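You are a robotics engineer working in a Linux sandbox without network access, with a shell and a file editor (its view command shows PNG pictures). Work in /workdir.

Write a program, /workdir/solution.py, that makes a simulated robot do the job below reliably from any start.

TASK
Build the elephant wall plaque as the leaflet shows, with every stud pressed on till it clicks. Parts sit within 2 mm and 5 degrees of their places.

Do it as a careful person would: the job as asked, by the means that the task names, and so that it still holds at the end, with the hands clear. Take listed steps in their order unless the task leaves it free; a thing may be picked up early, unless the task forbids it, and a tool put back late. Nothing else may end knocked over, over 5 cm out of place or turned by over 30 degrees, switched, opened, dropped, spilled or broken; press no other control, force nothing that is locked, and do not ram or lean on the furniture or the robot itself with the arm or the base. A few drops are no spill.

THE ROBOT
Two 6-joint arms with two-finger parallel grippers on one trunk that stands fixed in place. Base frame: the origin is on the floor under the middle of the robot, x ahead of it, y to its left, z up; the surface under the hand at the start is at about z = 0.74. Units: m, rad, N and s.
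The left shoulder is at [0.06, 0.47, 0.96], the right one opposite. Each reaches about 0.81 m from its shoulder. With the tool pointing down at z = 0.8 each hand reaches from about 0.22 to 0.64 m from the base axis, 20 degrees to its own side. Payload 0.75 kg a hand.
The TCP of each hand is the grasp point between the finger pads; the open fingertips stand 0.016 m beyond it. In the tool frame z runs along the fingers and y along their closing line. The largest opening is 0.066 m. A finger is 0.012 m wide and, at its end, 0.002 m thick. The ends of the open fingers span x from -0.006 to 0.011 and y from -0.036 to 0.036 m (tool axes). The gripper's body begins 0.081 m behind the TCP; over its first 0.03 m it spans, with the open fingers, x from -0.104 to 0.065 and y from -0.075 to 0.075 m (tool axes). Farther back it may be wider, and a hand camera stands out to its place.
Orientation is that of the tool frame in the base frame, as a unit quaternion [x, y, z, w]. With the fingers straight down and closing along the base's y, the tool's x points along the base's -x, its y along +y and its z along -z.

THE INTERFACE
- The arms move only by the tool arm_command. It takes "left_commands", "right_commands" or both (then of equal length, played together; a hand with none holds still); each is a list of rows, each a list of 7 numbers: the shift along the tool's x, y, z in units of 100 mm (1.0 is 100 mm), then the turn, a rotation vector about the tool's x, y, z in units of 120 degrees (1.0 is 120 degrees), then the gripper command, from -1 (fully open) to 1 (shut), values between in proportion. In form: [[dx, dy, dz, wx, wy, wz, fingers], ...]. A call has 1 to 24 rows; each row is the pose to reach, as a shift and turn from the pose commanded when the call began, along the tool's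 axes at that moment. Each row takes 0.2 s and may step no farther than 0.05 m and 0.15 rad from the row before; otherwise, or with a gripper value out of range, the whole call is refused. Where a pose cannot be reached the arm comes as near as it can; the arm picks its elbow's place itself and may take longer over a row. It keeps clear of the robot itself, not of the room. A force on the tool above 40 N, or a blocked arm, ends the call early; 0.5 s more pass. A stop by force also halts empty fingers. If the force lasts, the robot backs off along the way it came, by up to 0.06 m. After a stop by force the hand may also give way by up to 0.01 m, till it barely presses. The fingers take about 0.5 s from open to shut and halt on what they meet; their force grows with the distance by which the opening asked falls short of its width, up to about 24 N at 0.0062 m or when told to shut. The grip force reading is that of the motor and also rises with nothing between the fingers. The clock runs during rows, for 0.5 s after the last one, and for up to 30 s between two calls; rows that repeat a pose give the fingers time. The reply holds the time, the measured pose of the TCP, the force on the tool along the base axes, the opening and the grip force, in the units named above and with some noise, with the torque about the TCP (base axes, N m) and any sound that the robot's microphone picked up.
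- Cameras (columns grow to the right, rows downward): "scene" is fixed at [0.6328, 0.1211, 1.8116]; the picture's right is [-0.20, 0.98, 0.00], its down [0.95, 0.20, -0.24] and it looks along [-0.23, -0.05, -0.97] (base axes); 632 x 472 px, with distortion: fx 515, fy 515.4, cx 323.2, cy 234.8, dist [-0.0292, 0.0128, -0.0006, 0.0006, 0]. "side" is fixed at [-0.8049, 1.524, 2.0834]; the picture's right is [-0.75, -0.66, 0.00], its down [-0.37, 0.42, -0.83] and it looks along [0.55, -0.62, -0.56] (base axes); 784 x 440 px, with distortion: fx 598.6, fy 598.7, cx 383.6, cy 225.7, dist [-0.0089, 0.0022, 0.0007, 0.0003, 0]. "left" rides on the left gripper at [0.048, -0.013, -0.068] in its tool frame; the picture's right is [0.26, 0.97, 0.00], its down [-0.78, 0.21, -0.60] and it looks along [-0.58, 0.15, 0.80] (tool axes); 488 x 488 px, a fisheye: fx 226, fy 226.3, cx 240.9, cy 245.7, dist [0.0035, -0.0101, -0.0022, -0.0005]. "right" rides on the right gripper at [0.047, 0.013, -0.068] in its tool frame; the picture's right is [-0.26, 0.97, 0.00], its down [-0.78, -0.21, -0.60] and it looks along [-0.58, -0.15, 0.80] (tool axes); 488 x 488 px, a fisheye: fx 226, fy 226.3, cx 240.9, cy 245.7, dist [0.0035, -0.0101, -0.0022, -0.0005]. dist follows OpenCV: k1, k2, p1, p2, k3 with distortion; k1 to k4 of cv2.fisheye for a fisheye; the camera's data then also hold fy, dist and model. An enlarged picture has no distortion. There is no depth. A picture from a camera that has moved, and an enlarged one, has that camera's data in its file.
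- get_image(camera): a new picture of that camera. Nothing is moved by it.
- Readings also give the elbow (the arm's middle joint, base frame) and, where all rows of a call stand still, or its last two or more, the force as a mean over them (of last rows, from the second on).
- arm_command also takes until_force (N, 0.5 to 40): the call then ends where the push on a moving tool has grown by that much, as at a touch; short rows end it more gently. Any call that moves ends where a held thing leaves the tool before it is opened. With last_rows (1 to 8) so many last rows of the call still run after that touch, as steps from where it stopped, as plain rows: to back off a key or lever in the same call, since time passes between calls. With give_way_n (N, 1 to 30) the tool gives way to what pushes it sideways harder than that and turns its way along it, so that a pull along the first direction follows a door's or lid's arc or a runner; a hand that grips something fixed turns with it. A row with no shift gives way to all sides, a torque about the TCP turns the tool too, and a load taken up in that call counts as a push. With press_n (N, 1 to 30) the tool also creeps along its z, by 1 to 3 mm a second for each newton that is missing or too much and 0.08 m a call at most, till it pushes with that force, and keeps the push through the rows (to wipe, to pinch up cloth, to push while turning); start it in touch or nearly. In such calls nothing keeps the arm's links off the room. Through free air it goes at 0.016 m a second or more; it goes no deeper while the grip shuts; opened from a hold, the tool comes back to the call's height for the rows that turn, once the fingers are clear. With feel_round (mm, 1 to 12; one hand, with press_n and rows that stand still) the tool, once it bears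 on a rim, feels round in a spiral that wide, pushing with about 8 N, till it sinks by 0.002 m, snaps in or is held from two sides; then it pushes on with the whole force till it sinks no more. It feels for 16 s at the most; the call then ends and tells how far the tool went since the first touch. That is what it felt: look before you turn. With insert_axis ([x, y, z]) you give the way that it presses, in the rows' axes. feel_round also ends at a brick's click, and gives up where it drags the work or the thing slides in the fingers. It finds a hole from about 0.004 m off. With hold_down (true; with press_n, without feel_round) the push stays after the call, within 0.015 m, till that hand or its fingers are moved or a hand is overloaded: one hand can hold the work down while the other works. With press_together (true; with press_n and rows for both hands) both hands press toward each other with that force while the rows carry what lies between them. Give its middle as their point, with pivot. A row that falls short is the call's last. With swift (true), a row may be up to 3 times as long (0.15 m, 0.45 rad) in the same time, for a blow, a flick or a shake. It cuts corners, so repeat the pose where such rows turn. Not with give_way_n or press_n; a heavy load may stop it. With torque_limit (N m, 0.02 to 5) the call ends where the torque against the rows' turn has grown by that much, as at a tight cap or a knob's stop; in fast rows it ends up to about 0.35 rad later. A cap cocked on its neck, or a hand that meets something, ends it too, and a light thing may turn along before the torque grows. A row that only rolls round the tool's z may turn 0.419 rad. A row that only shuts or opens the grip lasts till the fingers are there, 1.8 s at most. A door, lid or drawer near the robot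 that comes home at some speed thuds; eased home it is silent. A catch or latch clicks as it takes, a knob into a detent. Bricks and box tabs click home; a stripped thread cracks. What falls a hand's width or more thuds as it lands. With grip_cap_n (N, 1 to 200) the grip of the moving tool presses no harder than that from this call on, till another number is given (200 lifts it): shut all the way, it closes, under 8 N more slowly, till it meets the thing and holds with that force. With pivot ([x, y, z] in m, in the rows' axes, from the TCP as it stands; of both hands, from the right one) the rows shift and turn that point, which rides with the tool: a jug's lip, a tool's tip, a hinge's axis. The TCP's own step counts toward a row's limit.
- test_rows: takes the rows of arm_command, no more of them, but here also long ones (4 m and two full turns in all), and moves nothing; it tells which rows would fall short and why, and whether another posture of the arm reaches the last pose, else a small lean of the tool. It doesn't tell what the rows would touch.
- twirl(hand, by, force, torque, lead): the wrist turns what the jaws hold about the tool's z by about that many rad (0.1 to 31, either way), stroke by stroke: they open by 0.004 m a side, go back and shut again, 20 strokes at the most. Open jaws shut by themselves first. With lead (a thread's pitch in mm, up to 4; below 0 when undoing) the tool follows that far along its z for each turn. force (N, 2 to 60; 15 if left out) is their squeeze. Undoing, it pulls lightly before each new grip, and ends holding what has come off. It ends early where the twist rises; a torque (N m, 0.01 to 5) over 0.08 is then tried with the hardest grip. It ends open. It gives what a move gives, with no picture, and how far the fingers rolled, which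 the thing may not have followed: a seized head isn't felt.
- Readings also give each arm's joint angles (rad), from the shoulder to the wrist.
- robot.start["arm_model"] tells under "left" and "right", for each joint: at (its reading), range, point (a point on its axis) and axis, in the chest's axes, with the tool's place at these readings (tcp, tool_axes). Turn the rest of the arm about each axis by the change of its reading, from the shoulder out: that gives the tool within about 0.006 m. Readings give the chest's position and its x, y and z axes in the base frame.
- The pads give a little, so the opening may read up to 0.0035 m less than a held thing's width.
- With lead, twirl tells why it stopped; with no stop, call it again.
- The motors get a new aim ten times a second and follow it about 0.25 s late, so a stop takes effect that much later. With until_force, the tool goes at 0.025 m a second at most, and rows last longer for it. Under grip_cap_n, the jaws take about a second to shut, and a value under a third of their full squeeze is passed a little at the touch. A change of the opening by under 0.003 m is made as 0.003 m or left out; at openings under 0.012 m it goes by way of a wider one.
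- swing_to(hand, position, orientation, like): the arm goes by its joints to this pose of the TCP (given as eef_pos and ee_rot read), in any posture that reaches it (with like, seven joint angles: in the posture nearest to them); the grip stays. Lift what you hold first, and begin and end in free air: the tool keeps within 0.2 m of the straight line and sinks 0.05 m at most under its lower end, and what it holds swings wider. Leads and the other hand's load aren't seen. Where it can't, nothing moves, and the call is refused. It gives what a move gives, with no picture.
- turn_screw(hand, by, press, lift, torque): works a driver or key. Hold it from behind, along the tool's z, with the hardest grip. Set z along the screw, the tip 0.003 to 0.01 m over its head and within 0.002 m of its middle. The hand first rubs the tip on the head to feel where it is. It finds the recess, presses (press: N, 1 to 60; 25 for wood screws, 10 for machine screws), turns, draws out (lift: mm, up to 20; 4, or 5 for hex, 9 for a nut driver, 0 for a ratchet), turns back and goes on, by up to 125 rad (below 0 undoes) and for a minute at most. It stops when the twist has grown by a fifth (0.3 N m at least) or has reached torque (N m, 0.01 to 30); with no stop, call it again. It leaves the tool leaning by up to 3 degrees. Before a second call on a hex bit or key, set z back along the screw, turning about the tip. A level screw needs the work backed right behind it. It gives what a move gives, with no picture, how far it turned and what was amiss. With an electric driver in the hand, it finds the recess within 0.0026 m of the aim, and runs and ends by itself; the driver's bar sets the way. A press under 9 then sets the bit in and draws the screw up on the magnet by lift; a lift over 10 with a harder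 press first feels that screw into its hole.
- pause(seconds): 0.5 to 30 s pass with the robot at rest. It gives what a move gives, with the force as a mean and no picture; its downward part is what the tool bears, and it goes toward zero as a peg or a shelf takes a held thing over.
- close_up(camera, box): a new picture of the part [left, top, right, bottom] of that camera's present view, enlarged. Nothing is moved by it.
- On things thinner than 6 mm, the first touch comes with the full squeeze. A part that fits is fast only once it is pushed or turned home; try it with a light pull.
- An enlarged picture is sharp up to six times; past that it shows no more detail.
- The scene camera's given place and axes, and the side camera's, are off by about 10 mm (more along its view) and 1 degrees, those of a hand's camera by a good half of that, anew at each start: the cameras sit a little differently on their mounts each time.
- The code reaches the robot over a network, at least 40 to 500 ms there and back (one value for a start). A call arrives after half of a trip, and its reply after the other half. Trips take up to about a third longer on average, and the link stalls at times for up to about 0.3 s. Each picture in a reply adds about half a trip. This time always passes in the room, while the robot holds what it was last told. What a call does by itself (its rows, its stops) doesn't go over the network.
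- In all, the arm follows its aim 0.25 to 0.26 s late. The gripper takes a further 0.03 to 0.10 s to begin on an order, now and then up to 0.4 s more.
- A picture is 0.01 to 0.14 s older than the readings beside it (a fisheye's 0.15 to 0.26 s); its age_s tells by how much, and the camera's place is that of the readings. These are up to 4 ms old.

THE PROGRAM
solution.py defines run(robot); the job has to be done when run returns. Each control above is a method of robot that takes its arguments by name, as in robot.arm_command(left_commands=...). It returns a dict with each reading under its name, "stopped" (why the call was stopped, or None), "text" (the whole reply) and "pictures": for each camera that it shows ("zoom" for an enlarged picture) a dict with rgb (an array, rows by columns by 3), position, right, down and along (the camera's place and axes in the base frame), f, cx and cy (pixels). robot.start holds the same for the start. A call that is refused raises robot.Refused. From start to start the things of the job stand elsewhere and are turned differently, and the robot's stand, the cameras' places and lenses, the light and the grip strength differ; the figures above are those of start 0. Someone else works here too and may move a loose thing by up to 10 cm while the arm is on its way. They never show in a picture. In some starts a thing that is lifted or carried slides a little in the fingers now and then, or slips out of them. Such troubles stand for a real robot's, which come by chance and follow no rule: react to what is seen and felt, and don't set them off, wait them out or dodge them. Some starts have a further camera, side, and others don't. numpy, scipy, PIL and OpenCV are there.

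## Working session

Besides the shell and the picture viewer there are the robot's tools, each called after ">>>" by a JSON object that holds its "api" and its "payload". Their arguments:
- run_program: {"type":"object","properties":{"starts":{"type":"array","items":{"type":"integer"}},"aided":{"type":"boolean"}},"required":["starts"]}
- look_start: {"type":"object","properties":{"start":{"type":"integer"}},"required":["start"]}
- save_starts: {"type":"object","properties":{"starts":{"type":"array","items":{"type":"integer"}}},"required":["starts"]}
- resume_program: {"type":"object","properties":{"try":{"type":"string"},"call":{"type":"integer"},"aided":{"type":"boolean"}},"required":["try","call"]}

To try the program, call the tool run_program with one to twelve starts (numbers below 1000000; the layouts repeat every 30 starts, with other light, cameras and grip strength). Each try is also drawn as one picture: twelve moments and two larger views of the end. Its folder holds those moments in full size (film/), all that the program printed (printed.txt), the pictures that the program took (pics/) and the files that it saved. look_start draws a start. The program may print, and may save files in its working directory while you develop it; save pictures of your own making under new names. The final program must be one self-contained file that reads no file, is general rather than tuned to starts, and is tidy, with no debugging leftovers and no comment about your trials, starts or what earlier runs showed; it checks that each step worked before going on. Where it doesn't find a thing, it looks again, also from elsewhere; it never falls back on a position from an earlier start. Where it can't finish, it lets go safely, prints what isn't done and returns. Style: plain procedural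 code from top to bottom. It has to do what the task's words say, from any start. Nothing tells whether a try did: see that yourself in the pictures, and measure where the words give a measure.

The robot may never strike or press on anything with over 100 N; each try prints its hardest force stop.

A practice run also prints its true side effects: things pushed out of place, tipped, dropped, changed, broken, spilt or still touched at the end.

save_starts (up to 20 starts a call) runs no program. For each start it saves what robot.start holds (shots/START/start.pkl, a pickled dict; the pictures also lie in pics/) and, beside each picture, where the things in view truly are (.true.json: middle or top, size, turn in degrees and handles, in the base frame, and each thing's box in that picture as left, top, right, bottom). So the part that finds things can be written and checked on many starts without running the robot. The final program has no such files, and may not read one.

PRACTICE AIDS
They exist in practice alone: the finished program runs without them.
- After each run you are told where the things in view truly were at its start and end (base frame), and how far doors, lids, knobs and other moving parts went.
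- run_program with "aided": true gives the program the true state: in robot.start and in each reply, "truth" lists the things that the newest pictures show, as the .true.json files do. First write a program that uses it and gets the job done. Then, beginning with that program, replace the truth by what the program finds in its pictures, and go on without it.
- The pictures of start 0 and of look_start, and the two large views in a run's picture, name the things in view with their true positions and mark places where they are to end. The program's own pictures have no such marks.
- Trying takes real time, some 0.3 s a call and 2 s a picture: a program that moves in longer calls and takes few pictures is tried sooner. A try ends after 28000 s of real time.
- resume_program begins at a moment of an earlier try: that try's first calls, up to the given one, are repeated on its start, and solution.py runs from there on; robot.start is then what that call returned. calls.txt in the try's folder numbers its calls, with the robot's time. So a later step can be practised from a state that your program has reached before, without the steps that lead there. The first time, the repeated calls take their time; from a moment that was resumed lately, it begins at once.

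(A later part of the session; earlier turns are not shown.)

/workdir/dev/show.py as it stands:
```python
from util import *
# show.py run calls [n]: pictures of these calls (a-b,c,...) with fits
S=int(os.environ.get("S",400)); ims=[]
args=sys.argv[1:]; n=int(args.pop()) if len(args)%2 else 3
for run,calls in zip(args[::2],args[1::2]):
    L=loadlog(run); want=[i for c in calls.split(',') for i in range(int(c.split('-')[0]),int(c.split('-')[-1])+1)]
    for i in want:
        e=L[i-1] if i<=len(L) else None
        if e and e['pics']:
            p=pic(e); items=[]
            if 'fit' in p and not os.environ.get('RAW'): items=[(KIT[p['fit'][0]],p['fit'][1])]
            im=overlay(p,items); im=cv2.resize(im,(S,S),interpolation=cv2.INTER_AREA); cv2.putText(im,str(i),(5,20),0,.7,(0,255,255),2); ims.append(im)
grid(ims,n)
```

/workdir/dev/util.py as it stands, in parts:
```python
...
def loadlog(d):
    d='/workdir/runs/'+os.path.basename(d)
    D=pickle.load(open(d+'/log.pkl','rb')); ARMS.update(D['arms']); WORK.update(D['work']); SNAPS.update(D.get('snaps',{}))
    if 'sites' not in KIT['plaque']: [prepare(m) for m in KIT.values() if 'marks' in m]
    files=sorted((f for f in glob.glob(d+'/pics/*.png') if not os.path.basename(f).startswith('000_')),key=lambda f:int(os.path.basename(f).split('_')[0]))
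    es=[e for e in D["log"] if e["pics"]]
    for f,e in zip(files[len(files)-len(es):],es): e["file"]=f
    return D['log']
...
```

```bash
cd /workdir; for s in 1 3 12 15; do echo "== $s"; grep 'INJECT\|DROPPED\|TURN\|TROUBLE\|SLIDE\|STOPPED' runs/051_start$s/dbg.txt | grep -v 'on purpose' | sed 's/  */ /g' | cut -c1-150; done
```

```text
== 1
[103] INJECT body [356. 186.] [11. -3.] [([0.406, 0.154, 0.768], -69.0, 17)]
[110] DROPPED? body score 0.67 share 0.62 count 380 painted 0.90 [389.2 148.1 782.6 -13.1 11.5 -63.9]
[177] INJECT leg [361. -85.] [ -4. -13.] [([0.373, -0.057, 0.745], -75.0, 0), ([0.345, -0.166, 0.75], -89.0, 0)]
[277] INJECT leg [392. -53.] [-19. 0.] [([0.373, -0.057, 0.745], -75.0, 0), ([0.394, -0.04, 0.757], -87.0, 8)]
[284] DROPPED? leg score 0.60 share 1.00 count 225 painted 0.88 [388.8 -49.5 771.4 5.7 7. -82.2]
[285] DROPPED? leg score 0.42 share 0.67 count 151 painted 0.75 [369.8 -67.6 759.9 1.3 0.4 -70.9]
[286] DROPPED? overturned leg score 0.33 share 0.35 count 58 painted 0.88 [ 297.5 -28.6 761.3 10.4 0.8 -164.6]
[287] DROPPED? overturned leg score 0.32 share 0.29 count 47 painted 0.94 [250.7 -35.6 764.1 7.3 -16.7 177.9]
[292] DROPPED? upright leg score 0.45 share 0.65 count 30 painted 0.88 [ 362.4 -218.1 777.4 -0.1 -0. 96.2]
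[293] DROPPED? leg score 0.44 share 0.57 count 128 painted 0.81 [370. -67.8 759.4 2.7 3.2 -70.9]
[294] DROPPED? upright leg score 0.40 share 0.60 count 46 painted 0.96 [358.7 74.6 795.8 0.5 -1.2 14.1]
[295] DROPPED? upright leg score 0.40 share 0.51 count 39 painted 0.97 [351.5 104.3 795.7 0.9 -0.7 14.2]
[356] TROUBLE no hand can bring the leg to its place
[364] DROPPED? leg score 0.61 share 0.70 count 159 painted 0.97 [369.9 -66.2 759.7 -0.4 -0.9 -70.2]
[365] DROPPED? upright leg score 0.58 share 0.87 count 40 painted 0.06 [378.1 -54.3 781.4 -2.4 1.2 -71.8]
[366] DROPPED? upright leg score 0.45 share 0.85 count 39 painted 0.06 [352.3 -61.3 780.7 -4.7 -0.3 104. ]
[367] DROPPED? overturned leg score 0.38 share 0.39 count 62 painted 0.88 [ 286.9 -182.3 769.9 -9.9 9. -176.8]
[389] INJECT leg [363. -88.] [9. 5.] [([0.382, -0.075, 0.756], -137.0, 18)]
[455] INJECT leg [408. -19.] [-43. -6.] [([0.425, -0.004, 0.758], -38.0, 0)]
== 3
[104] SLIDE pin [34. 0.] 1.3 [332.5 71.6 755.6 0. -0.2 -88.7]
[160] INJECT body [351. 65.] [ 21. -30.] [([0.351, 0.021, 0.774], -40.0, 36)]
[167] DROPPED? body score 0.31 share 0.86 count 523 painted 0.89 [355.4 3. 781.4 33.9 -12.1 -32.8]
[235] INJECT leg [336. -61.] [ 8. 12.] [([0.317, -0.046, 0.764], -153.0, 20)]
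[252] STOPPED it is out of reach
[252] TROUBLE the left arm was stopped on its way down
[323] INJECT leg [ 319. -133.] [-42. -1.] [([0.299, -0.237, 0.75], -88.0, 0), ([0.36, -0.102, 0.745], 59.0, 180)]
[330] DROPPED? overturned leg score 0.72 share 0.88 count 152 painted 0.85 [ 379.1 -117.2 754.4 -1.3 1.9 -114.7]
[331] DROPPED? upright leg score 0.52 share 0.80 count 66 painted 0.21 [411.3 -79.6 771.8 2.2 -4.6 94.8]
[332] DROPPED? upright leg score 0.51 share 0.82 count 67 painted 0.76 [394.8 -79.1 768. -10.8 6.7 94.1]
[333] DROPPED? upright leg score 0.50 share 0.88 count 72 painted 0.75 [374.6 -81.4 769. -10.8 7.8 94.3]
[414] INJECT leg [333. -74.] [22. 12.] [([0.331, -0.095, 0.755], 170.0, 175), ([0.361, -0.102, 0.745], 59.0, 180)]
[421] DROPPED? overturned leg score 0.75 share 0.94 count 119 painted 0.86 [ 347.7 -114.9 764.6 7. -3.9 -4.6]
[422] DROPPED? overturned leg score 0.48 share 0.70 count 111 painted 0.85 [ 377.1 -115.9 758.3 -6.5 -6.6 -115.6]
[423] DROPPED? overturned leg score 0.36 share 0.37 count 62 painted 0.63 [ 227.4 -148.5 757.7 3.6 6.5 2.6]
[424] DROPPED? upright leg score 0.34 share 0.97 count 75 painted 0.09 [281.4 -20.5 778.2 0.2 -13.2 5.5]
[429] DROPPED? overturned leg score 0.49 share 0.61 count 101 painted 0.90 [ 376.2 -114.7 757.9 -4.4 -4.1 -115.6]
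[430] DROPPED? overturned leg score 0.40 share 0.35 count 58 painted 0.73 [ 319.7 -119.7 766.6 4. 15.9 0.7]
[431] DROPPED? overturned leg score 0.36 share 0.58 count 81 painted 0.88 [ 251. 56.9 758.2 -0.7 -6.3 -174.8]
[432] DROPPED? upright leg score 0.35 share 0.94 count 77 painted 0.12 [278.8 -39.6 775.5 -1.2 18.4 5.3]
[432] TURN overturned leg left 2.1 [ 347.7 -114.9 764.6 7. -3.9 -4.6]
[473] TROUBLE the fingers have missed the leg
[482] DROPPED? upright leg score 0.76 share 0.95 count 78 painted 0.62 [395.1 374.1 773.1 2.2 -1.4 33.1]
[483] DROPPED? upright leg score 0.48 share 0.80 count 37 painted 0.56 [311.1 226.2 771.2 -0.7 -2.5 96.8]
[484] DROPPED? overturned leg score 0.42 share 0.53 count 71 painted 0.88 [521.4 481.1 759.1 5.6 -15.2 7.1]
[485] DROPPED? overturned leg score 0.41 share 0.52 count 85 painted 0.87 [531.5 418.9 753.9 6.5 -14. 7.9]
[485] TURN upright leg left 0.0 [395.1 374.1 773.1 2.2 -1.4 33.1]
[512] DROPPED? overturned leg score 0.73 share 0.99 count 125 painted 0.81 [262.4 385.3 759.2 -2.6 2.4 87.3]
[513] DROPPED? upright leg score 0.63 share 0.80 count 37 painted 0.55 [286.8 226.2 772.8 0.2 2.8 94.2]
[514] DROPPED? upright leg score 0.63 share 0.83 count 38 painted 0.57 [306. 228.2 772.7 -0.9 -1.6 96.6]
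[515] DROPPED? upright leg score 0.45 share 0.54 count 44 painted 0.93 [347.3 474.2 773.3 -1.7 -8.8 117.1]
[515] TURN overturned leg left 1.6 [262.4 385.3 759.2 -2.6 2.4 87.3]
[541] DROPPED? upright leg score 0.76 share 0.84 count 69 painted 0.58 [408.1 333.2 768.8 -3.6 -10. 173. ]
[542] DROPPED? overturned leg score 0.41 share 0.46 count 75 painted 0.88 [525.4 463.2 755.7 4.9 -14.8 6.9]
[543] DROPPED? overturned leg score 0.41 share 0.48 count 77 painted 0.88 [526.9 447. 756.1 4.1 -14.7 6.3]
[544] DROPPED? overturned leg score 0.41 share 0.49 count 80 painted 0.87 [531.6 414.9 754.3 6.3 -14.3 7.6]
[549] DROPPED? upright leg score 0.86 share 0.79 count 65 painted 0.84 [406.5 330.7 773.3 3.2 -2.4 172.5]
[550] DROPPED? overturned leg score 0.43 share 0.46 count 76 painted 0.82 [532. 386.1 754.1 13.5 -18.3 12.1]
[551] DROPPED? leg score 0.40 share 0.17 count 39 painted 0.82 [348.6 480.1 758.7 5.3 10.4 116.9]
[552] DROPPED? overturned leg score 0.39 share 0.42 count 70 painted 0.88 [ 521.4 488.8 756.2 31.3 19. -160.9]
[552] TURN upright leg left 0.2 [406.5 330.7 773.3 3.2 -2.4 172.5]
[578] DROPPED? upright leg score 0.83 share 0.98 count 80 painted 0.78 [262.7 384.7 778.1 13.4 -6.1 86.5]
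[579] DROPPED? upright leg score 0.64 share 0.83 count 38 painted 0.50 [311.3 229.2 771.1 1.3 0.3 94.8]
[580] DROPPED? upright leg score 0.62 share 0.72 count 33 painted 0.52 [297.8 228.1 770.6 -0.3 -1.6 95. ]
[581] DROPPED? overturned leg score 0.38 share 0.42 count 68 painted 0.87 [ 199.7 364.6 758.5 5.6 6.2 -175.9]
[581] TURN upright leg left 1.0 [262.7 384.7 778.1 13.4 -6.1 86.5]
[607] DROPPED? upright leg score 0.83 share 0.82 count 67 painted 0.85 [260.9 399.5 772.2 -0.5 3.7 129.3]
[608] DROPPED? upright leg score 0.68 share 0.83 count 38 painted 0.57 [289.1 227.4 771.1 0.1 -0.2 95.4]
[609] DROPPED? upright leg score 0.66 share 0.72 count 33 painted 0.52 [319. 230.3 771.7 -0.8 -1.3 96.5]
[610] DROPPED? upright leg score 0.63 share 0.76 count 35 painted 0.53 [309. 229.1 771.4 -0.8 -2.2 97. ]
[610] TURN upright leg left 2.2 [260.9 399.5 772.2 -0.5 3.7 129.3]
[634] DROPPED? upright leg score 0.88 share 1.00 count 82 painted 0.84 [265. 386.6 770.5 0.6 0.8 90.8]
[635] DROPPED? upright leg score 0.64 share 0.80 count 37 painted 0.61 [303.5 228.5 770.8 -0. -1.9 96.5]
[636] DROPPED? upright leg score 0.63 share 0.80 count 37 painted 0.51 [319.3 230.1 771.4 -0.2 0.1 95.5]
[637] DROPPED? leg score 0.37 share 0.23 count 52 painted 0.79 [356.1 487. 755.8 -8.7 -9.4 -66.3]
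[637] TURN upright leg left 2.2 [265. 386.6 770.5 0.6 0.8 90.8]
[661] DROPPED? upright leg score 0.83 share 1.00 count 82 painted 0.81 [265.8 387.7 771.6 1.6 1.7 92.3]
[662] DROPPED? upright leg score 0.66 share 0.78 count 36 painted 0.61 [288.9 228.8 772.8 0.6 0.1 95.6]
[663] DROPPED? upright leg score 0.66 share 0.83 count 38 painted 0.52 [316.3 230.9 772.4 -0.7 -0.3 96. ]
[664] DROPPED? overturned leg score 0.38 share 0.40 count 66 painted 0.88 [ 200.7 357.5 758.8 3.8 7.3 -176. ]
[664] TURN upright leg left 3.0 [265.8 387.7 771.6 1.6 1.7 92.3]
[690] DROPPED? upright leg score 0.84 share 0.82 count 67 painted 0.85 [261.3 401.3 775. -5.3 5.2 131.3]
[691] DROPPED? upright leg score 0.67 share 0.85 count 39 painted 0.62 [289.4 227.2 771.3 1.4 0.7 94.6]
[692] DROPPED? upright leg score 0.67 share 0.85 count 39 painted 0.52 [320.5 230.4 772.1 -0.1 -0.7 96. ]
[693] DROPPED? upright leg score 0.62 share 0.80 count 37 painted 0.54 [303.8 228.7 772. 0.1 0. 95.5]
[693] TURN upright leg left 4.2 [261.3 401.3 775. -5.3 5.2 131.3]
[749] TURN overturned leg right 12.9 [ 376.2 -114.7 757.9 -4.4 -4.1 -115.6]
[774] INJECT leg [337. -22.] [14. 1.] [([0.37, -0.014, 0.768], -46.0, 0)]
[781] DROPPED? leg score 0.57 share 0.98 count 222 painted 0.85 [381. -30.3 775.8 0.3 0.7 -40.3]
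[782] DROPPED? leg score 0.33 share 0.81 count 183 painted 0.87 [323.1 10. 769.8 -10.1 -5.9 -82. ]
[783] DROPPED? upright leg score 0.33 share 0.38 count 31 painted 0.46 [371.6 -15. 786.8 8. -7. 143.6]
[784] DROPPED? overturned leg score 0.32 share 0.42 count 69 painted 0.88 [487.9 19.5 752.4 5.7 -11.2 5.9]
== 12
[138] STOPPED stopped in row 4 (left hand): the held thing left the tool; the commanded pose is now the measured one
[138] TROUBLE the left arm didn't get to its goal (stopped in row 4 (left hand): the held thing left the tool; the commanded pose is now the measured 
[220] INJECT leg [ 345. -165.] [-12. -12.] [([0.299, -0.163, 0.75], -91.0, 0), ([0.326, -0.14, 0.757], -98.0, 19)]
[279] INJECT leg [388. -17.] [-8. -3.] [([0.389, 0.0, 0.768], -113.0, 35)]
[292] TROUBLE the leg isn't where it was
[300] DROPPED? overturned leg score 0.44 share 0.37 count 60 painted 0.89 [215.2 -11.1 762.6 8. 23. -6.3]
[301] DROPPED? overturned leg score 0.35 share 0.42 count 71 painted 0.89 [274.3 -56. 766.2 8.5 9.2 -98.5]
[302] DROPPED? overturned leg score 0.30 share 0.38 count 63 painted 0.95 [547.8 80.3 767.8 6. -3.4 -5. ]
[303] DROPPED? overturned leg score 0.29 share 0.39 count 65 painted 0.88 [293.3 -61.2 764.1 4.9 4.2 -98.6]
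[386] TROUBLE the fingers don't get down beside the leg
[396] TROUBLE a tray's rim is in the way beside the leg
[420] INJECT leg [381. -92.] [-22. -15.] [([0.299, -0.164, 0.75], -93.0, 0), ([0.35, -0.068, 0.752], -30.0, 90)]
[426] DROPPED? upright leg score 0.47 share 0.95 count 78 painted 0.51 [363.8 -84.2 779.9 -1.2 6.4 64.5]
[427] DROPPED? overturned leg score 0.31 share 0.23 count 39 painted 0.90 [245.1 -64. 765. 2.6 5. -88.7]
[428] DROPPED? leg score 0.30 share 0.75 count 169 painted 0.91 [350.7 -1.6 776.7 1.2 -2.4 -16.5]
[429] DROPPED? overturned leg score 0.30 share 0.43 count 72 painted 0.87 [ 242.1 -193.4 760.5 -1.9 11.8 7.2]
[434] DROPPED? upright leg score 0.75 share 0.94 count 77 painted 0.81 [363. -82.9 776. 3.5 1.5 64.7]
[435] DROPPED? overturned leg score 0.37 share 0.29 count 48 painted 0.85 [ 284.9 -103.5 769.8 2.7 -19.8 2.9]
[436] DROPPED? overturned leg score 0.35 share 0.26 count 42 painted 0.80 [ 312. -100.5 759.6 9.8 18.7 -178.3]
[437] DROPPED? leg score 0.33 share 0.76 count 171 painted 0.94 [350.7 0. 774.5 2.2 -1.1 -16.3]
[437] TURN upright leg right 0.0 [363. -82.9 776. 3.5 1.5 64.7]
[462] DROPPED? overturned leg score 0.82 share 0.94 count 119 painted 0.79 [ 333.7 -357.3 768.3 3.5 -5.6 113.9]
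[463] DROPPED? upright leg score 0.48 share 0.76 count 35 painted 0.66 [ 323.3 -206. 777.1 -0.3 1.6 92.2]
[464] DROPPED? overturned leg score 0.36 share 0.41 count 68 painted 0.93 [ 252.2 -318.4 765.3 -7.2 -4.5 -176.1]
[465] DROPPED? overturned leg score 0.36 share 0.39 count 64 painted 0.93 [ 253.8 -335. 766.9 -7.5 -0.9 -177.1]
[465] TURN overturned leg right 1.6 [ 333.7 -357.3 768.3 3.5 -5.6 113.9]
[492] DROPPED? upright leg score 0.65 share 0.83 count 38 painted 0.57 [311.7 -70.4 778.2 -0.1 0.5 82.8]
[493] DROPPED? upright leg score 0.64 share 0.80 count 37 painted 0.56 [325.4 -72.5 778.5 1. 0.8 83.6]
[494] DROPPED? upright leg score 0.64 share 0.83 count 38 painted 0.51 [297.1 -68.4 778. -0.3 -0.2 82.5]
[495] DROPPED? upright leg score 0.59 share 0.72 count 33 painted 0.56 [417.4 -84.5 779.2 -1.4 1.8 82. ]
[500] DROPPED? overturned leg score 0.39 share 0.30 count 46 painted 0.76 [ 314.2 -106.9 766. -7.4 0.5 -174.3]
[501] DROPPED? leg score 0.39 share 0.70 count 158 painted 0.79 [ 320.9 -184.4 766.3 -0.5 -0.9 -88.3]
[502] DROPPED? upright leg score 0.38 share 0.91 count 75 painted 0.64 [284.6 -61.7 779.3 4.6 5.4 87.3]
[503] DROPPED? overturned leg score 0.33 share 0.44 count 75 painted 0.90 [ 252.4 -342.5 762.1 1.3 -10.2 -175.2]
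[544] TURN upright leg right 0.0 [284.6 -61.7 779.3 4.6 5.4 87.3]
[550] TROUBLE the upright leg isn't where it was
[576] INJECT leg [ 375. -112.] [-39. -18.] [([0.344, -0.059, 0.745], -96.0, 0)]
== 15
[131] INJECT body [353. 310.] [-24. -6.] [([0.427, 0.249, 0.759], -46.0, 1)]
[214] INJECT leg [421. -62.] [3. 3.] [([0.437, -0.066, 0.758], -82.0, 0)]
[313] INJECT leg [358. -94.] [ -3. -16.] [([0.381, -0.095, 0.758], -79.0, 0)]
[407] INJECT leg [ 402. -101.] [ 6. -2.] [([0.421, -0.104, 0.758], -93.0, 0)]
[414] DROPPED? leg score 0.65 share 0.99 count 223 painted 0.74 [ 396.1 -101.5 762. -0.4 -0.9 -97.2]
[415] DROPPED? overturned leg score 0.36 share 0.45 count 74 painted 0.84 [ 334.5 -106.5 757.6 -3.5 -3.2 179.6]
[416] DROPPED? overturned leg score 0.36 share 0.44 count 74 painted 0.85 [333.9 -32.7 748.1 -4.5 -4. 176.9]
[417] DROPPED? overturned leg score 0.35 share 0.45 count 73 painted 0.83 [334.1 -75.4 754.3 -3.8 -0.6 177.5]
[498] INJECT leg [419. -48.] [-22. -6.] [([0.432, -0.061, 0.758], 78.0, 180)]
[505] DROPPED? overturned leg score 0.62 share 0.98 count 124 painted 0.78 [ 410.8 -57.1 763. 6.6 6.4 -105.4]
[506] DROPPED? overturned leg score 0.47 share 0.50 count 84 painted 0.85 [ 399.8 -122.6 759.3 10.9 10.5 87.9]
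[507] DROPPED? overturned leg score 0.35 share 0.46 count 76 painted 0.83 [ 439.6 -121.8 753.8 5.4 -3.3 92.1]
[508] DROPPED? overturned leg score 0.34 share 0.40 count 45 painted 0.93 [592.5 -28.3 752.9 3.4 26.4 -0.5]
[508] TURN overturned leg right 2.5 [ 410.8 -57.1 763. 6.6 6.4 -105.4]
[526] STOPPED it is out of reach
[526] TROUBLE the right arm didn't get to its goal (it is out of reach)
[529] STOPPED it is out of reach
```

```bash
cd /workdir && awk -F'[][]' '$2>=485 && $2<=693' runs/051_start3/dbg.txt | grep 'END\|picked\|measure upr' | sed 's/  */ /g' | cut -c1-170; awk -F'[][]' '$2>=508 && $2<=532' runs/051_start15/dbg.txt | grep 'END\|picked' ; python - <<'E'
import sys; sys.path.insert(0,'dev')
from util import *
L=loadlog('051_start15')
for i in range(523,531):
    r=L[i]['reply']; print(i+1,L[i]['name'],[(k,v) for k,v in r.items() if 'reach' in k],r.get('right_joint angles'))
E
S=330 python dev/show.py 051_start3 555,556,566,567,577,578,624,625 4
```

```text
[490] measure upright leg outline 78 0.95 [ 0.6 -1.8 2.7 -0.4 -0. 0.1] lines 72 0.94 [0.4 0.1 1.1 0.1 0. 0. ]
[493] measure upright leg outline 55 0.67 [ 1.1 -1.7 3.7 -1. 0. 0.6] lines 70 0.91 [-0.2 -0.1 -2.1 -0.3 -0. 0.2]
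[498] picked upright leg left -0.5 width 9.1/10.0
[501] measure upright leg outline 29 0.35 [ 1.2 -1. -0.4 -1.2 0.2 -0.1] lines 65 0.84 [-0.4 0.3 -0.7 -1. -0.8 0.3]
[501] END 0.0 64
[501] END [262.37 386.16 784.79] [ 0. 0.72 -0.7 ] [ 0.73 0.47 2.32 -0.67 1.03 1.3 ]
[526] picked overturned leg left -1.0 width 21.3/21.7
[529] END 3.1 36
[529] END [398.49 362.82 826.15] [-0.17 0.97 -0.17] [ 0.64 0.96 1.47 -0.83 1.86 2.68]
[555] measure upright leg outline 61 0.74 [-0.4 -1.7 -8.8 -0.9 0.7 -0.3] lines 63 0.77 [-1.1 -0.6 -2.5 -0.3 0. -0.1]
[558] measure upright leg outline 73 0.89 [ 1. -1.9 -6.2 0.7 3.1 0.1] lines 58 0.75 [ 0.1 -1.8 -0.9 0.2 0. 0.1]
[565] picked upright leg left -0.7 width 9.5/10.0
[568] measure upright leg outline 55 0.67 [ 2.2 0.6 -0.8 5.1 0.9 -0. ] lines 66 0.86 [ 1.4 -0.1 0.6 -0.4 -0.5 -0.3]
[568] END 0.0 136
[568] END [269.7 400.57 783.71] [-0.01 -0.72 -0.7 ] [-0.39 0.45 2.39 0.93 0.96 -1.17]
[584] measure upright leg outline 38 0.46 [-2.4 2.3 2.8 -0. 0. 1.7] lines 62 0.81 [-1.8 -0.4 -9.8 -0.4 0. 1.6]
[587] measure upright leg outline 19 0.23 [-1.8 -0.1 0.9 -0. 0.1 -5.6] lines 58 0.75 [ 0.4 -0.1 -2. -0.6 0. 0.7]
[592] picked upright leg left -0.5 width 9.9/10.0
[595] measure upright leg outline 51 0.62 [-0.7 0.4 2.2 -2.2 -3.4 -1.5] lines 60 0.78 [-1.7 -1.7 3.6 -3.1 -2.7 -0.8]
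[595] END 0.0 165
[595] END [275.83 400.07 784.01] [-0.45 0.56 -0.7 ] [ 0.45 0.57 2.05 -0.33 1.26 -1.79]
[613] measure upright leg outline 78 0.95 [-0.2 2.1 3.4 -3.2 -4.4 -0.1] lines 76 0.93 [ 0.2 -0.3 0.3 -1.8 0.1 -0.2]
[616] measure upright leg outline 74 0.90 [ 2.3 3.6 -11.1 0.4 -2.1 -0.1] lines 71 0.92 [ 0.4 -1.4 -1.8 1.4 0. 0.2]
[621] picked upright leg left -0.4 width 9.9/10.0
[624] measure upright leg outline 66 0.80 [-0. 2.9 -0.2 0.7 0.1 -0.4] lines 68 0.88 [-0. 2.9 0.1 0.1 0.1 -0.3]
[624] END 0.0 200
[624] END [286. 401.41 784.1 ] [ 0.01 -0.72 -0.7 ] [-0.37 0.46 2.35 0.95 0.97 -1.14]
[640] measure upright leg outline 74 0.90 [ 1.1 3. -6.9 0.5 -1.6 0. ] lines 75 0.91 [ 0.1 3.6 -0.1 -0.1 0. 0. ]
[643] measure upright leg outline 71 0.87 [ 1.6 -1.6 -8.7 0.6 -1.6 -0.1] lines 66 0.86 [ 0.1 0.7 -0.5 1.3 0. 0.1]
[648] picked upright leg left 0.3 width 9.5/10.0
[651] measure upright leg outline 63 0.77 [-0.9 -2.8 -0.3 0.7 -4.3 -0.1] lines 65 0.84 [-0.9 -1.5 -0.2 1. 0.1 -0. ]
[651] END 0.0 232
[651] END [268.23 401.22 785.43] [ 0.02 -0.72 -0.7 ] [-0.41 0.43 2.41 0.96 0.95 -1.17]
[667] measure upright leg outline 65 0.79 [-0.2 2.8 3.4 -3.4 0.1 0.1] lines 68 0.88 [ 0.1 -1.5 -1.3 -0.6 0. -0. ]
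[670] measure upright leg outline 73 0.89 [ 1.7 -0.1 -9.1 0.7 -1.7 0.2] lines 66 0.86 [ 0. -0. -0.3 0.2 0. 0. ]
[675] picked upright leg left -0.4 width 9.5/10.0
[678] measure upright leg outline 35 0.43 [ 1.2 0.9 -0.1 0.1 -0.5 -0.4] lines 67 0.87 [ 1.3 -0.4 -0.2 1.3 0.5 -0.1]
[678] END 0.0 246
[678] END [274.88 396.62 784.85] [-0.47 0.54 -0.7 ] [ 0.45 0.58 2.03 -0.31 1.27 -1.74]
[518] picked overturned leg left 0.1 width 20.8/20.8
[521] END 0.6 96
[521] END [ 272.25 -171.4   808.27] [ 0.17 -0.97 -0.17] [ 1.2   1.1   1.22 -0.74  2.05  2.71]
524 arm_command [] [1.196, 1.107, 0.0, 1.21, -0.733, 2.047, 2.71]
525 arm_command [] [1.196, 1.108, 0.0, 1.21, -0.733, 2.047, 2.71]
526 arm_command [('right hand out of reach, approached as far as the arm can', 'row 4 (row 4: joint 5 at its end (1 is at the shoulder); short by 0.018 m and 0.0 rad)')] [1.239, 1.103, 0.0, 1.058, -0.771, 2.189, 2.604]
527 arm_command [] [1.239, 1.103, 0.0, 1.058, -0.771, 2.189, 2.604]
528 arm_command [] [1.239, 1.098, 0.0, 1.063, -0.771, 2.19, 2.604]
529 arm_command [('right hand out of reach, approached as far as the arm can', 'row 3 (row 3: joint 5 at its end (1 is at the shoulder); short by 0.008 m and 0.0 rad)')] [1.241, 1.051, 0.0, 1.103, -0.773, 2.19, 2.604]
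530 swing_to [] [0.201, -0.29, 0.0, 2.267, -0.003, 1.182, 0.201]
531 arm_command [] [0.908, 0.093, 0.0, 2.033, -0.347, 1.033, -1.304]
```

View /tmp/a.png

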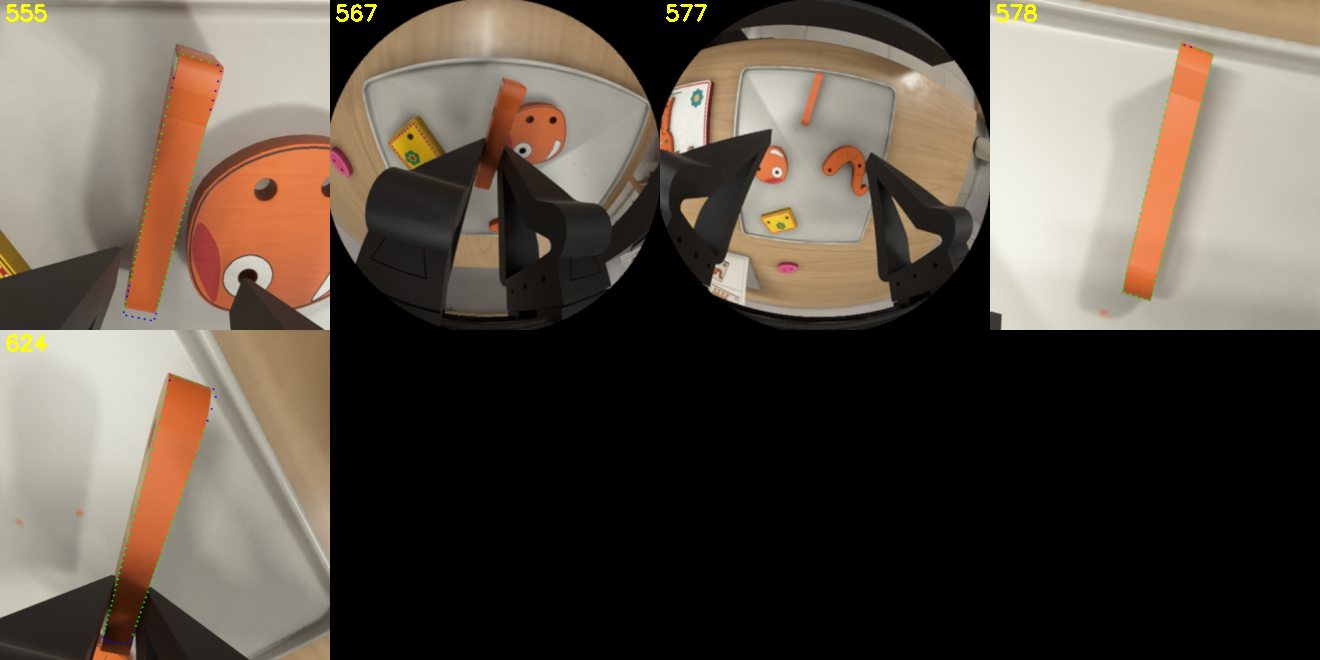

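```bash
cd /workdir && ls -la . src dev runs && wc -l src/*.py && cat dev/y3.py && cat dev/mk.sh dev/final.sh dev/mkr.sh
```

```text
.:
total 152
drwxr-xr-x  9 agent agent   4096 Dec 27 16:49 .
drwxr-xr-x 22 root  root    4096 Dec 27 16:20 ..
drwxr-xr-x  2 agent agent   4096 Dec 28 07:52 __pycache__
drwxr-xr-x  2 agent agent   4096 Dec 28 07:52 dev
drwxr-xr-x  2 agent agent   4096 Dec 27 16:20 pics
drwxr-xr-x 11 agent agent   4096 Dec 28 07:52 runs
drwxr-xr-x 32 agent agent   4096 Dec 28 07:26 shots
-rw-r--r--  1 agent agent 111155 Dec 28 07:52 solution.py
drwxr-xr-x  2 agent agent   4096 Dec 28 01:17 src
drwxr-xr-x  3 agent agent   4096 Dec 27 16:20 start0

dev:
total 188972
drwxr-xr-x 2 agent agent      4096 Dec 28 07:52 .
drwxr-xr-x 9 agent agent      4096 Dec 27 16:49 ..
-rw-r--r-- 1 agent agent      2202 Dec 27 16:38 TZ.pkl
-rw-r--r-- 1 agent agent       278 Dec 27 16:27 T_scene0.pkl
-rw-r--r-- 1 agent agent      1059 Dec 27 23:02 b1.py
-rw-r--r-- 1 agent agent       638 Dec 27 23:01 b2.py
-rw-r--r-- 1 agent agent      1185 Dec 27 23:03 b3.py
-rw-r--r-- 1 agent agent       569 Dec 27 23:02 b4.py
-rw-r--r-- 1 agent agent       649 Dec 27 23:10 b5.py
-rw-r--r-- 1 agent agent       788 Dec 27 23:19 b6.py
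-rw-r--r-- 1 agent agent     34629 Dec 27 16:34 ba.pkl
-rw-r--r-- 1 agent agent      1723 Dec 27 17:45 c1.py
-rw-r--r-- 1 agent agent       571 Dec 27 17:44 c2.py
-rw-r--r-- 1 agent agent      2178 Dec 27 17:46 c3.py
-rw-r--r-- 1 agent agent      1401 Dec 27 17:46 c4.py
-rw-r--r-- 1 agent agent      1724 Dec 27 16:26 cam.py
-rw-r--r-- 1 agent agent       925 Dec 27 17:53 d1.py
-rw-r--r-- 1 agent agent      1836 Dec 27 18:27 d2.py
-rw-r--r-- 1 agent agent      1532 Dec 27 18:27 d3.py
-rw-r--r-- 1 agent agent      2234 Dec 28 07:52 dbg.py
-rw-r--r-- 1 agent agent      1248 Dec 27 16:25 e1.py
-rw-r--r-- 1 agent agent      1078 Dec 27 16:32 e2.py
-rw-r--r-- 1 agent agent      1797 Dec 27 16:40 e3.py
-rw-r--r-- 1 agent agent      2168 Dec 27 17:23 e4.py
-rw-r--r-- 1 agent agent      1351 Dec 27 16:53 e5.py
-rw-r--r-- 1 agent agent      2163 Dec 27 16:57 e6.py
-rw-r--r-- 1 agent agent      1088 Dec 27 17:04 e7.py
-rw-r--r-- 1 agent agent      2256 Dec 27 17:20 e8.py
-rw-r--r-- 1 agent agent       512 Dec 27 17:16 e9.py
-rw-r--r-- 1 agent agent      6321 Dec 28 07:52 e_.py
-rw-r--r-- 1 agent agent       494 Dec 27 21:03 ed.py
-rw-r--r-- 1 agent agent      1349 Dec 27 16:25 explib.py
-rw-r--r-- 1 agent agent       983 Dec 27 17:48 f1.py
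-rw-r--r-- 1 agent agent      1201 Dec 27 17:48 f2.py
-rw-r--r-- 1 agent agent      1186 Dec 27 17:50 f3.py
-rw-r--r-- 1 agent agent       125 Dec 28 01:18 final.sh
-rw-r--r-- 1 agent agent       204 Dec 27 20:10 full.py
-rw-r--r-- 1 agent agent       706 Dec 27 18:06 g1.py
-rw-r--r-- 1 agent agent      2138 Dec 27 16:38 k1.py
-rw-r--r-- 1 agent agent      1557 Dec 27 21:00 k10.py
-rw-r--r-- 1 agent agent       815 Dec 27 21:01 k11.py
-rw-r--r-- 1 agent agent      1577 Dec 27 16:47 k2.py
-rw-r--r-- 1 agent agent     57487 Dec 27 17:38 k3.pkl
-rw-r--r-- 1 agent agent       859 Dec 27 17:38 k3.py
-rw-r--r-- 1 agent agent      1260 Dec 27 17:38 k4.py
-rw-r--r-- 1 agent agent      7920 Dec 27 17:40 k5.pkl
-rw-r--r-- 1 agent agent      1725 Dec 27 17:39 k5.py
-rw-r--r-- 1 agent agent       842 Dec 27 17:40 k6.py
-rw-r--r-- 1 agent agent      1017 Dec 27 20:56 k7.py
-rw-r--r-- 1 agent agent       437 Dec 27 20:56 k8.py
-rw-r--r-- 1 agent agent      1610 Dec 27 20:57 k9.py
-rw-r--r-- 1 agent agent       377 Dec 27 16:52 l1.py
-rw-r--r-- 1 agent agent       533 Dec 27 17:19 l10.py
-rw-r--r-- 1 agent agent       908 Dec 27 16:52 l2.py
-rw-r--r-- 1 agent agent       534 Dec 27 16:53 l3.py
-rw-r--r-- 1 agent agent      1092 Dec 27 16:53 l4.py
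-rw-r--r-- 1 agent agent       606 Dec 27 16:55 l5.py
-rw-r--r-- 1 agent agent       696 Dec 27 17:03 l6.py
-rw-r--r-- 1 agent agent      1317 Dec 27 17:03 l7.py
-rw-r--r-- 1 agent agent       705 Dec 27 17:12 l8.py
-rw-r--r-- 1 agent agent       388 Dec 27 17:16 l9.py
-rw-r--r-- 1 agent agent      1972 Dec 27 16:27 m1.py
-rw-r--r-- 1 agent agent      2618 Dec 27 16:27 m2.py
-rw-r--r-- 1 agent agent      7891 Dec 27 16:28 m3.py
-rw-r--r-- 1 agent agent      1491 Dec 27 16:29 m4.py
-rwxr-xr-x 1 agent agent       163 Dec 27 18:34 mk.sh
-rwxr-xr-x 1 agent agent       343 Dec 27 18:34 mkr.sh
-rw-r--r-- 1 agent agent       872 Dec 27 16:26 mont.py
-rw-r--r-- 1 agent agent      1414 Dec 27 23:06 n1.py
-rw-r--r-- 1 agent agent       686 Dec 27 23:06 n2.py
-rw-r--r-- 1 agent agent      1278 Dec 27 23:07 n3.py
-rw-r--r-- 1 agent agent      1093 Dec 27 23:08 n4.py
-rw-r--r-- 1 agent agent       478 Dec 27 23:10 n5.py
-rw-r--r-- 1 agent agent      2352 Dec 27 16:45 p1.py
-rw-r--r-- 1 agent agent       244 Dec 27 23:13 part.py
-rw-r--r-- 1 agent agent      1344 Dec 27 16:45 pins.pkl
-rw-r--r-- 1 agent agent       667 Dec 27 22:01 q1.py
-rw-r--r-- 1 agent agent       834 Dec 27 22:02 q2.py
-rw-r--r-- 1 agent agent       160 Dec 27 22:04 q3.py
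-rw-r--r-- 1 agent agent      1057 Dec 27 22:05 q4.py
-rw-r--r-- 1 agent agent       388 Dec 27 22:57 q5.py
-rw-r--r-- 1 agent agent       655 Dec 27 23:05 q6.py
-rw-r--r-- 1 agent agent       865 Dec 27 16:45 r1.py
-rw-r--r-- 1 agent agent       507 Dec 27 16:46 r2.py
-rw-r--r-- 1 agent agent       241 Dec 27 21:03 rest.py
-rw-r--r-- 1 agent agent       999 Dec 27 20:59 s1.py
-rw-r--r-- 1 agent agent       725 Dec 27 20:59 s2.py
-rw-r--r-- 1 agent agent      2815 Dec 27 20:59 s3.py
-rw-r--r-- 1 agent agent       843 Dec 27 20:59 s4.py
-rw-r--r-- 1 agent agent      1023 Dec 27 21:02 s5.py
-rw-r--r-- 1 agent agent       726 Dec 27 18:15 show.py
-rw-r--r-- 1 agent agent 192938124 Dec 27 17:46 studs.pkl
-rw-r--r-- 1 agent agent       775 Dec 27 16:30 t1.py
-rw-r--r-- 1 agent agent       952 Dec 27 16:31 t2.py
-rw-r--r-- 1 agent agent      1740 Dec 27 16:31 t3.py
-rw-r--r-- 1 agent agent      1120 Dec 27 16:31 t4.py
-rw-r--r-- 1 agent agent      1712 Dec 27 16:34 t5.py
-rw-r--r-- 1 agent agent      1473 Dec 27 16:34 t6.py
-rw-r--r-- 1 agent agent       469 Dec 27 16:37 t7.py
-rw-r--r-- 1 agent agent      1103 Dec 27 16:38 t8.py
-rw-r--r-- 1 agent agent       504 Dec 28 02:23 t_.py
-rw-r--r-- 1 agent agent      2905 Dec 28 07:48 util.py
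-rw-r--r-- 1 agent agent      1722 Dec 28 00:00 v1.py
-rw-r--r-- 1 agent agent      1365 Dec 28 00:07 v2.py
-rwxr-xr-x 1 agent agent       225 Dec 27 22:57 w.sh
-rw-r--r-- 1 agent agent       489 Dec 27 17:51 x1.py
-rw-r--r-- 1 agent agent      1497 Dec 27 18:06 x2.py
-rw-r--r-- 1 agent agent      1238 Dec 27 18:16 x3.py
-rw-r--r-- 1 agent agent       793 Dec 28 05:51 x_.py
-rw-r--r-- 1 agent agent      3184 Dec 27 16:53 xlib.py
-rw-r--r-- 1 agent agent      1881 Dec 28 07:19 y1.py
-rw-r--r-- 1 agent agent       878 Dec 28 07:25 y2.py
-rw-r--r-- 1 agent agent      1928 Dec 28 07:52 y3.py

runs:
total 44
drwxr-xr-x 11 agent agent 4096 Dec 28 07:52 .
drwxr-xr-x  9 agent agent 4096 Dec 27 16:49 ..
drwxr-xr-x  4 agent agent 4096 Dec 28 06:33 045_start129
drwxr-xr-x  4 agent agent 4096 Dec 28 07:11 046_start129
drwxr-xr-x  4 agent agent 4096 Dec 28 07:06 046_start131
drwxr-xr-x  4 agent agent 4096 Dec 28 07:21 048_start129
drwxr-xr-x  4 agent agent 4096 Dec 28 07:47 050_start129
drwxr-xr-x  4 agent agent 4096 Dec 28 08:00 051_start1
drwxr-xr-x  4 agent agent 4096 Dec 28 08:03 051_start12
drwxr-xr-x  4 agent agent 4096 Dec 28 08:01 051_start15
drwxr-xr-x  4 agent agent 4096 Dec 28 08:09 051_start3

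src:
total 132
drwxr-xr-x 2 agent agent  4096 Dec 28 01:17 .
drwxr-xr-x 9 agent agent  4096 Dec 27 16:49 ..
-rw-r--r-- 1 agent agent   515 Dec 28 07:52 s0_head.py
-rw-r--r-- 1 agent agent 13460 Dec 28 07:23 s1_models.py
-rw-r--r-- 1 agent agent 11921 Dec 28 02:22 s2_vision.py
-rw-r--r-- 1 agent agent  6127 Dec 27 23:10 s3_kin.py
-rw-r--r-- 1 agent agent 11192 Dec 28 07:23 s4_move.py
-rw-r--r-- 1 agent agent 26865 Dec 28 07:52 s5_look.py
-rw-r--r-- 1 agent agent  9939 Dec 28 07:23 s6_plan.py
-rw-r--r-- 1 agent agent 24981 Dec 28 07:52 s7_work.py
-rw-r--r-- 1 agent agent  1993 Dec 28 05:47 s9_run.py
    12 src/s0_head.py
   245 src/s1_models.py
   218 src/s2_vision.py
   124 src/s3_kin.py
   231 src/s4_move.py
   464 src/s5_look.py
   166 src/s6_plan.py
   503 src/s7_work.py
    57 src/s9_run.py
  2020 total
job = run
_pick, _rng, _done = pick_up, np.random.default_rng(), set()
DROPS = (0, 1, 2, 3, 4)
def pick_up(robot, arm, thing, index):
    _pick(robot, arm, thing, index)
    n = len(WORK["fitted"])
    if n in DROPS and n not in _done:
        _done.add(n)
        kind, layers, pins = STEPS[n]
        there = (WORK["plaque"] @ place_of(kind, layers, pins))[:3, 3]
        T = tool(arm)
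        for k in range(40):
            share = _rng.uniform(0.35, 1.0) if k < 20 else _rng.uniform(0, 1)
            xy = T[:2, 3] + share * (there[:2] - T[:2, 3]) + _rng.normal(size=2) * 20
            turn = np.r_[0, 0, 0, _rng.uniform(-1, 1) * (0.95 if kind == "leg" else 0.5), _rng.normal() * 0.25, 0]
            flat_ = leaning((*xy, WORK["plaque"][2, 3] + (82 if kind == "leg" else 92)), np.arctan2(-T[0, 1], T[1, 1]) + _rng.normal() * 0.7)
            goal = flat_ @ twist(turn)
            if reach_costs(arm, np.array([flat_, flat_ @ twist(turn / 2), goal]), 0.3).max() < 3: break
        else:
            return
        travel(robot, arm, flat_, rest=0); move(robot, arm, goal)
        grip(robot, arm, arm["width"] + 8); move(robot, arm, raised(flat_, 10)); grip(robot, arm, 0)
        r = robot.get_image(camera="scene")
        dbg("INJECT", kind, xy.round(), np.degrees(turn[3:5]).round(), [(t["centre"], t["yaw"], t.get("tilt")) for t in r.get("truth", []) if kind in t["name"] and norm(1000 * np.array(t["centre"][:2]) - xy) < 110 and not any(norm(f["T"][:2, 3] - 1000 * np.array(t["centre"][:2])) < 22 and t["centre"][2] < 0.76 and t.get("tilt") < 3 for f in fitted())])
        raise RuntimeError("dropped on purpose")
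def run(robot):
    robot = Spy(robot)
    global build
    whole = build
    def build(robot):
        del STEPS[max(DROPS) + 1:]; whole(robot)
    try:
        job(robot)
    except BaseException as e:
        import traceback; print(traceback.format_exc()[-400:])
    finally:
        dump(robot)
#!/bin/sh
# mk.sh exp.py : experiment on top of src (without s9)
cd /workdir; cat src/s[0-9]*.py dev/dbg.py dev/$1 > solution.py; python -m py_compile solution.py
#!/bin/sh
cd /workdir; cat src/s[0-9]*.py | grep -v '#D$' > solution.py; python -m py_compile solution.py; wc -l solution.py
#!/bin/sh
# mkr.sh exp.py run call : experiment resumed from a snapshot
cd /workdir; cat src/s[0-9]*.py dev/dbg.py > solution.py
python - <<F >> solution.py
import pickle,base64
print("SNAP = %r" % base64.b64encode(pickle.load(open("runs/$2/log.pkl","rb"))["snaps"][$3]).decode())
F
cat dev/$1 >> solution.py; python -m py_compile solution.py
```

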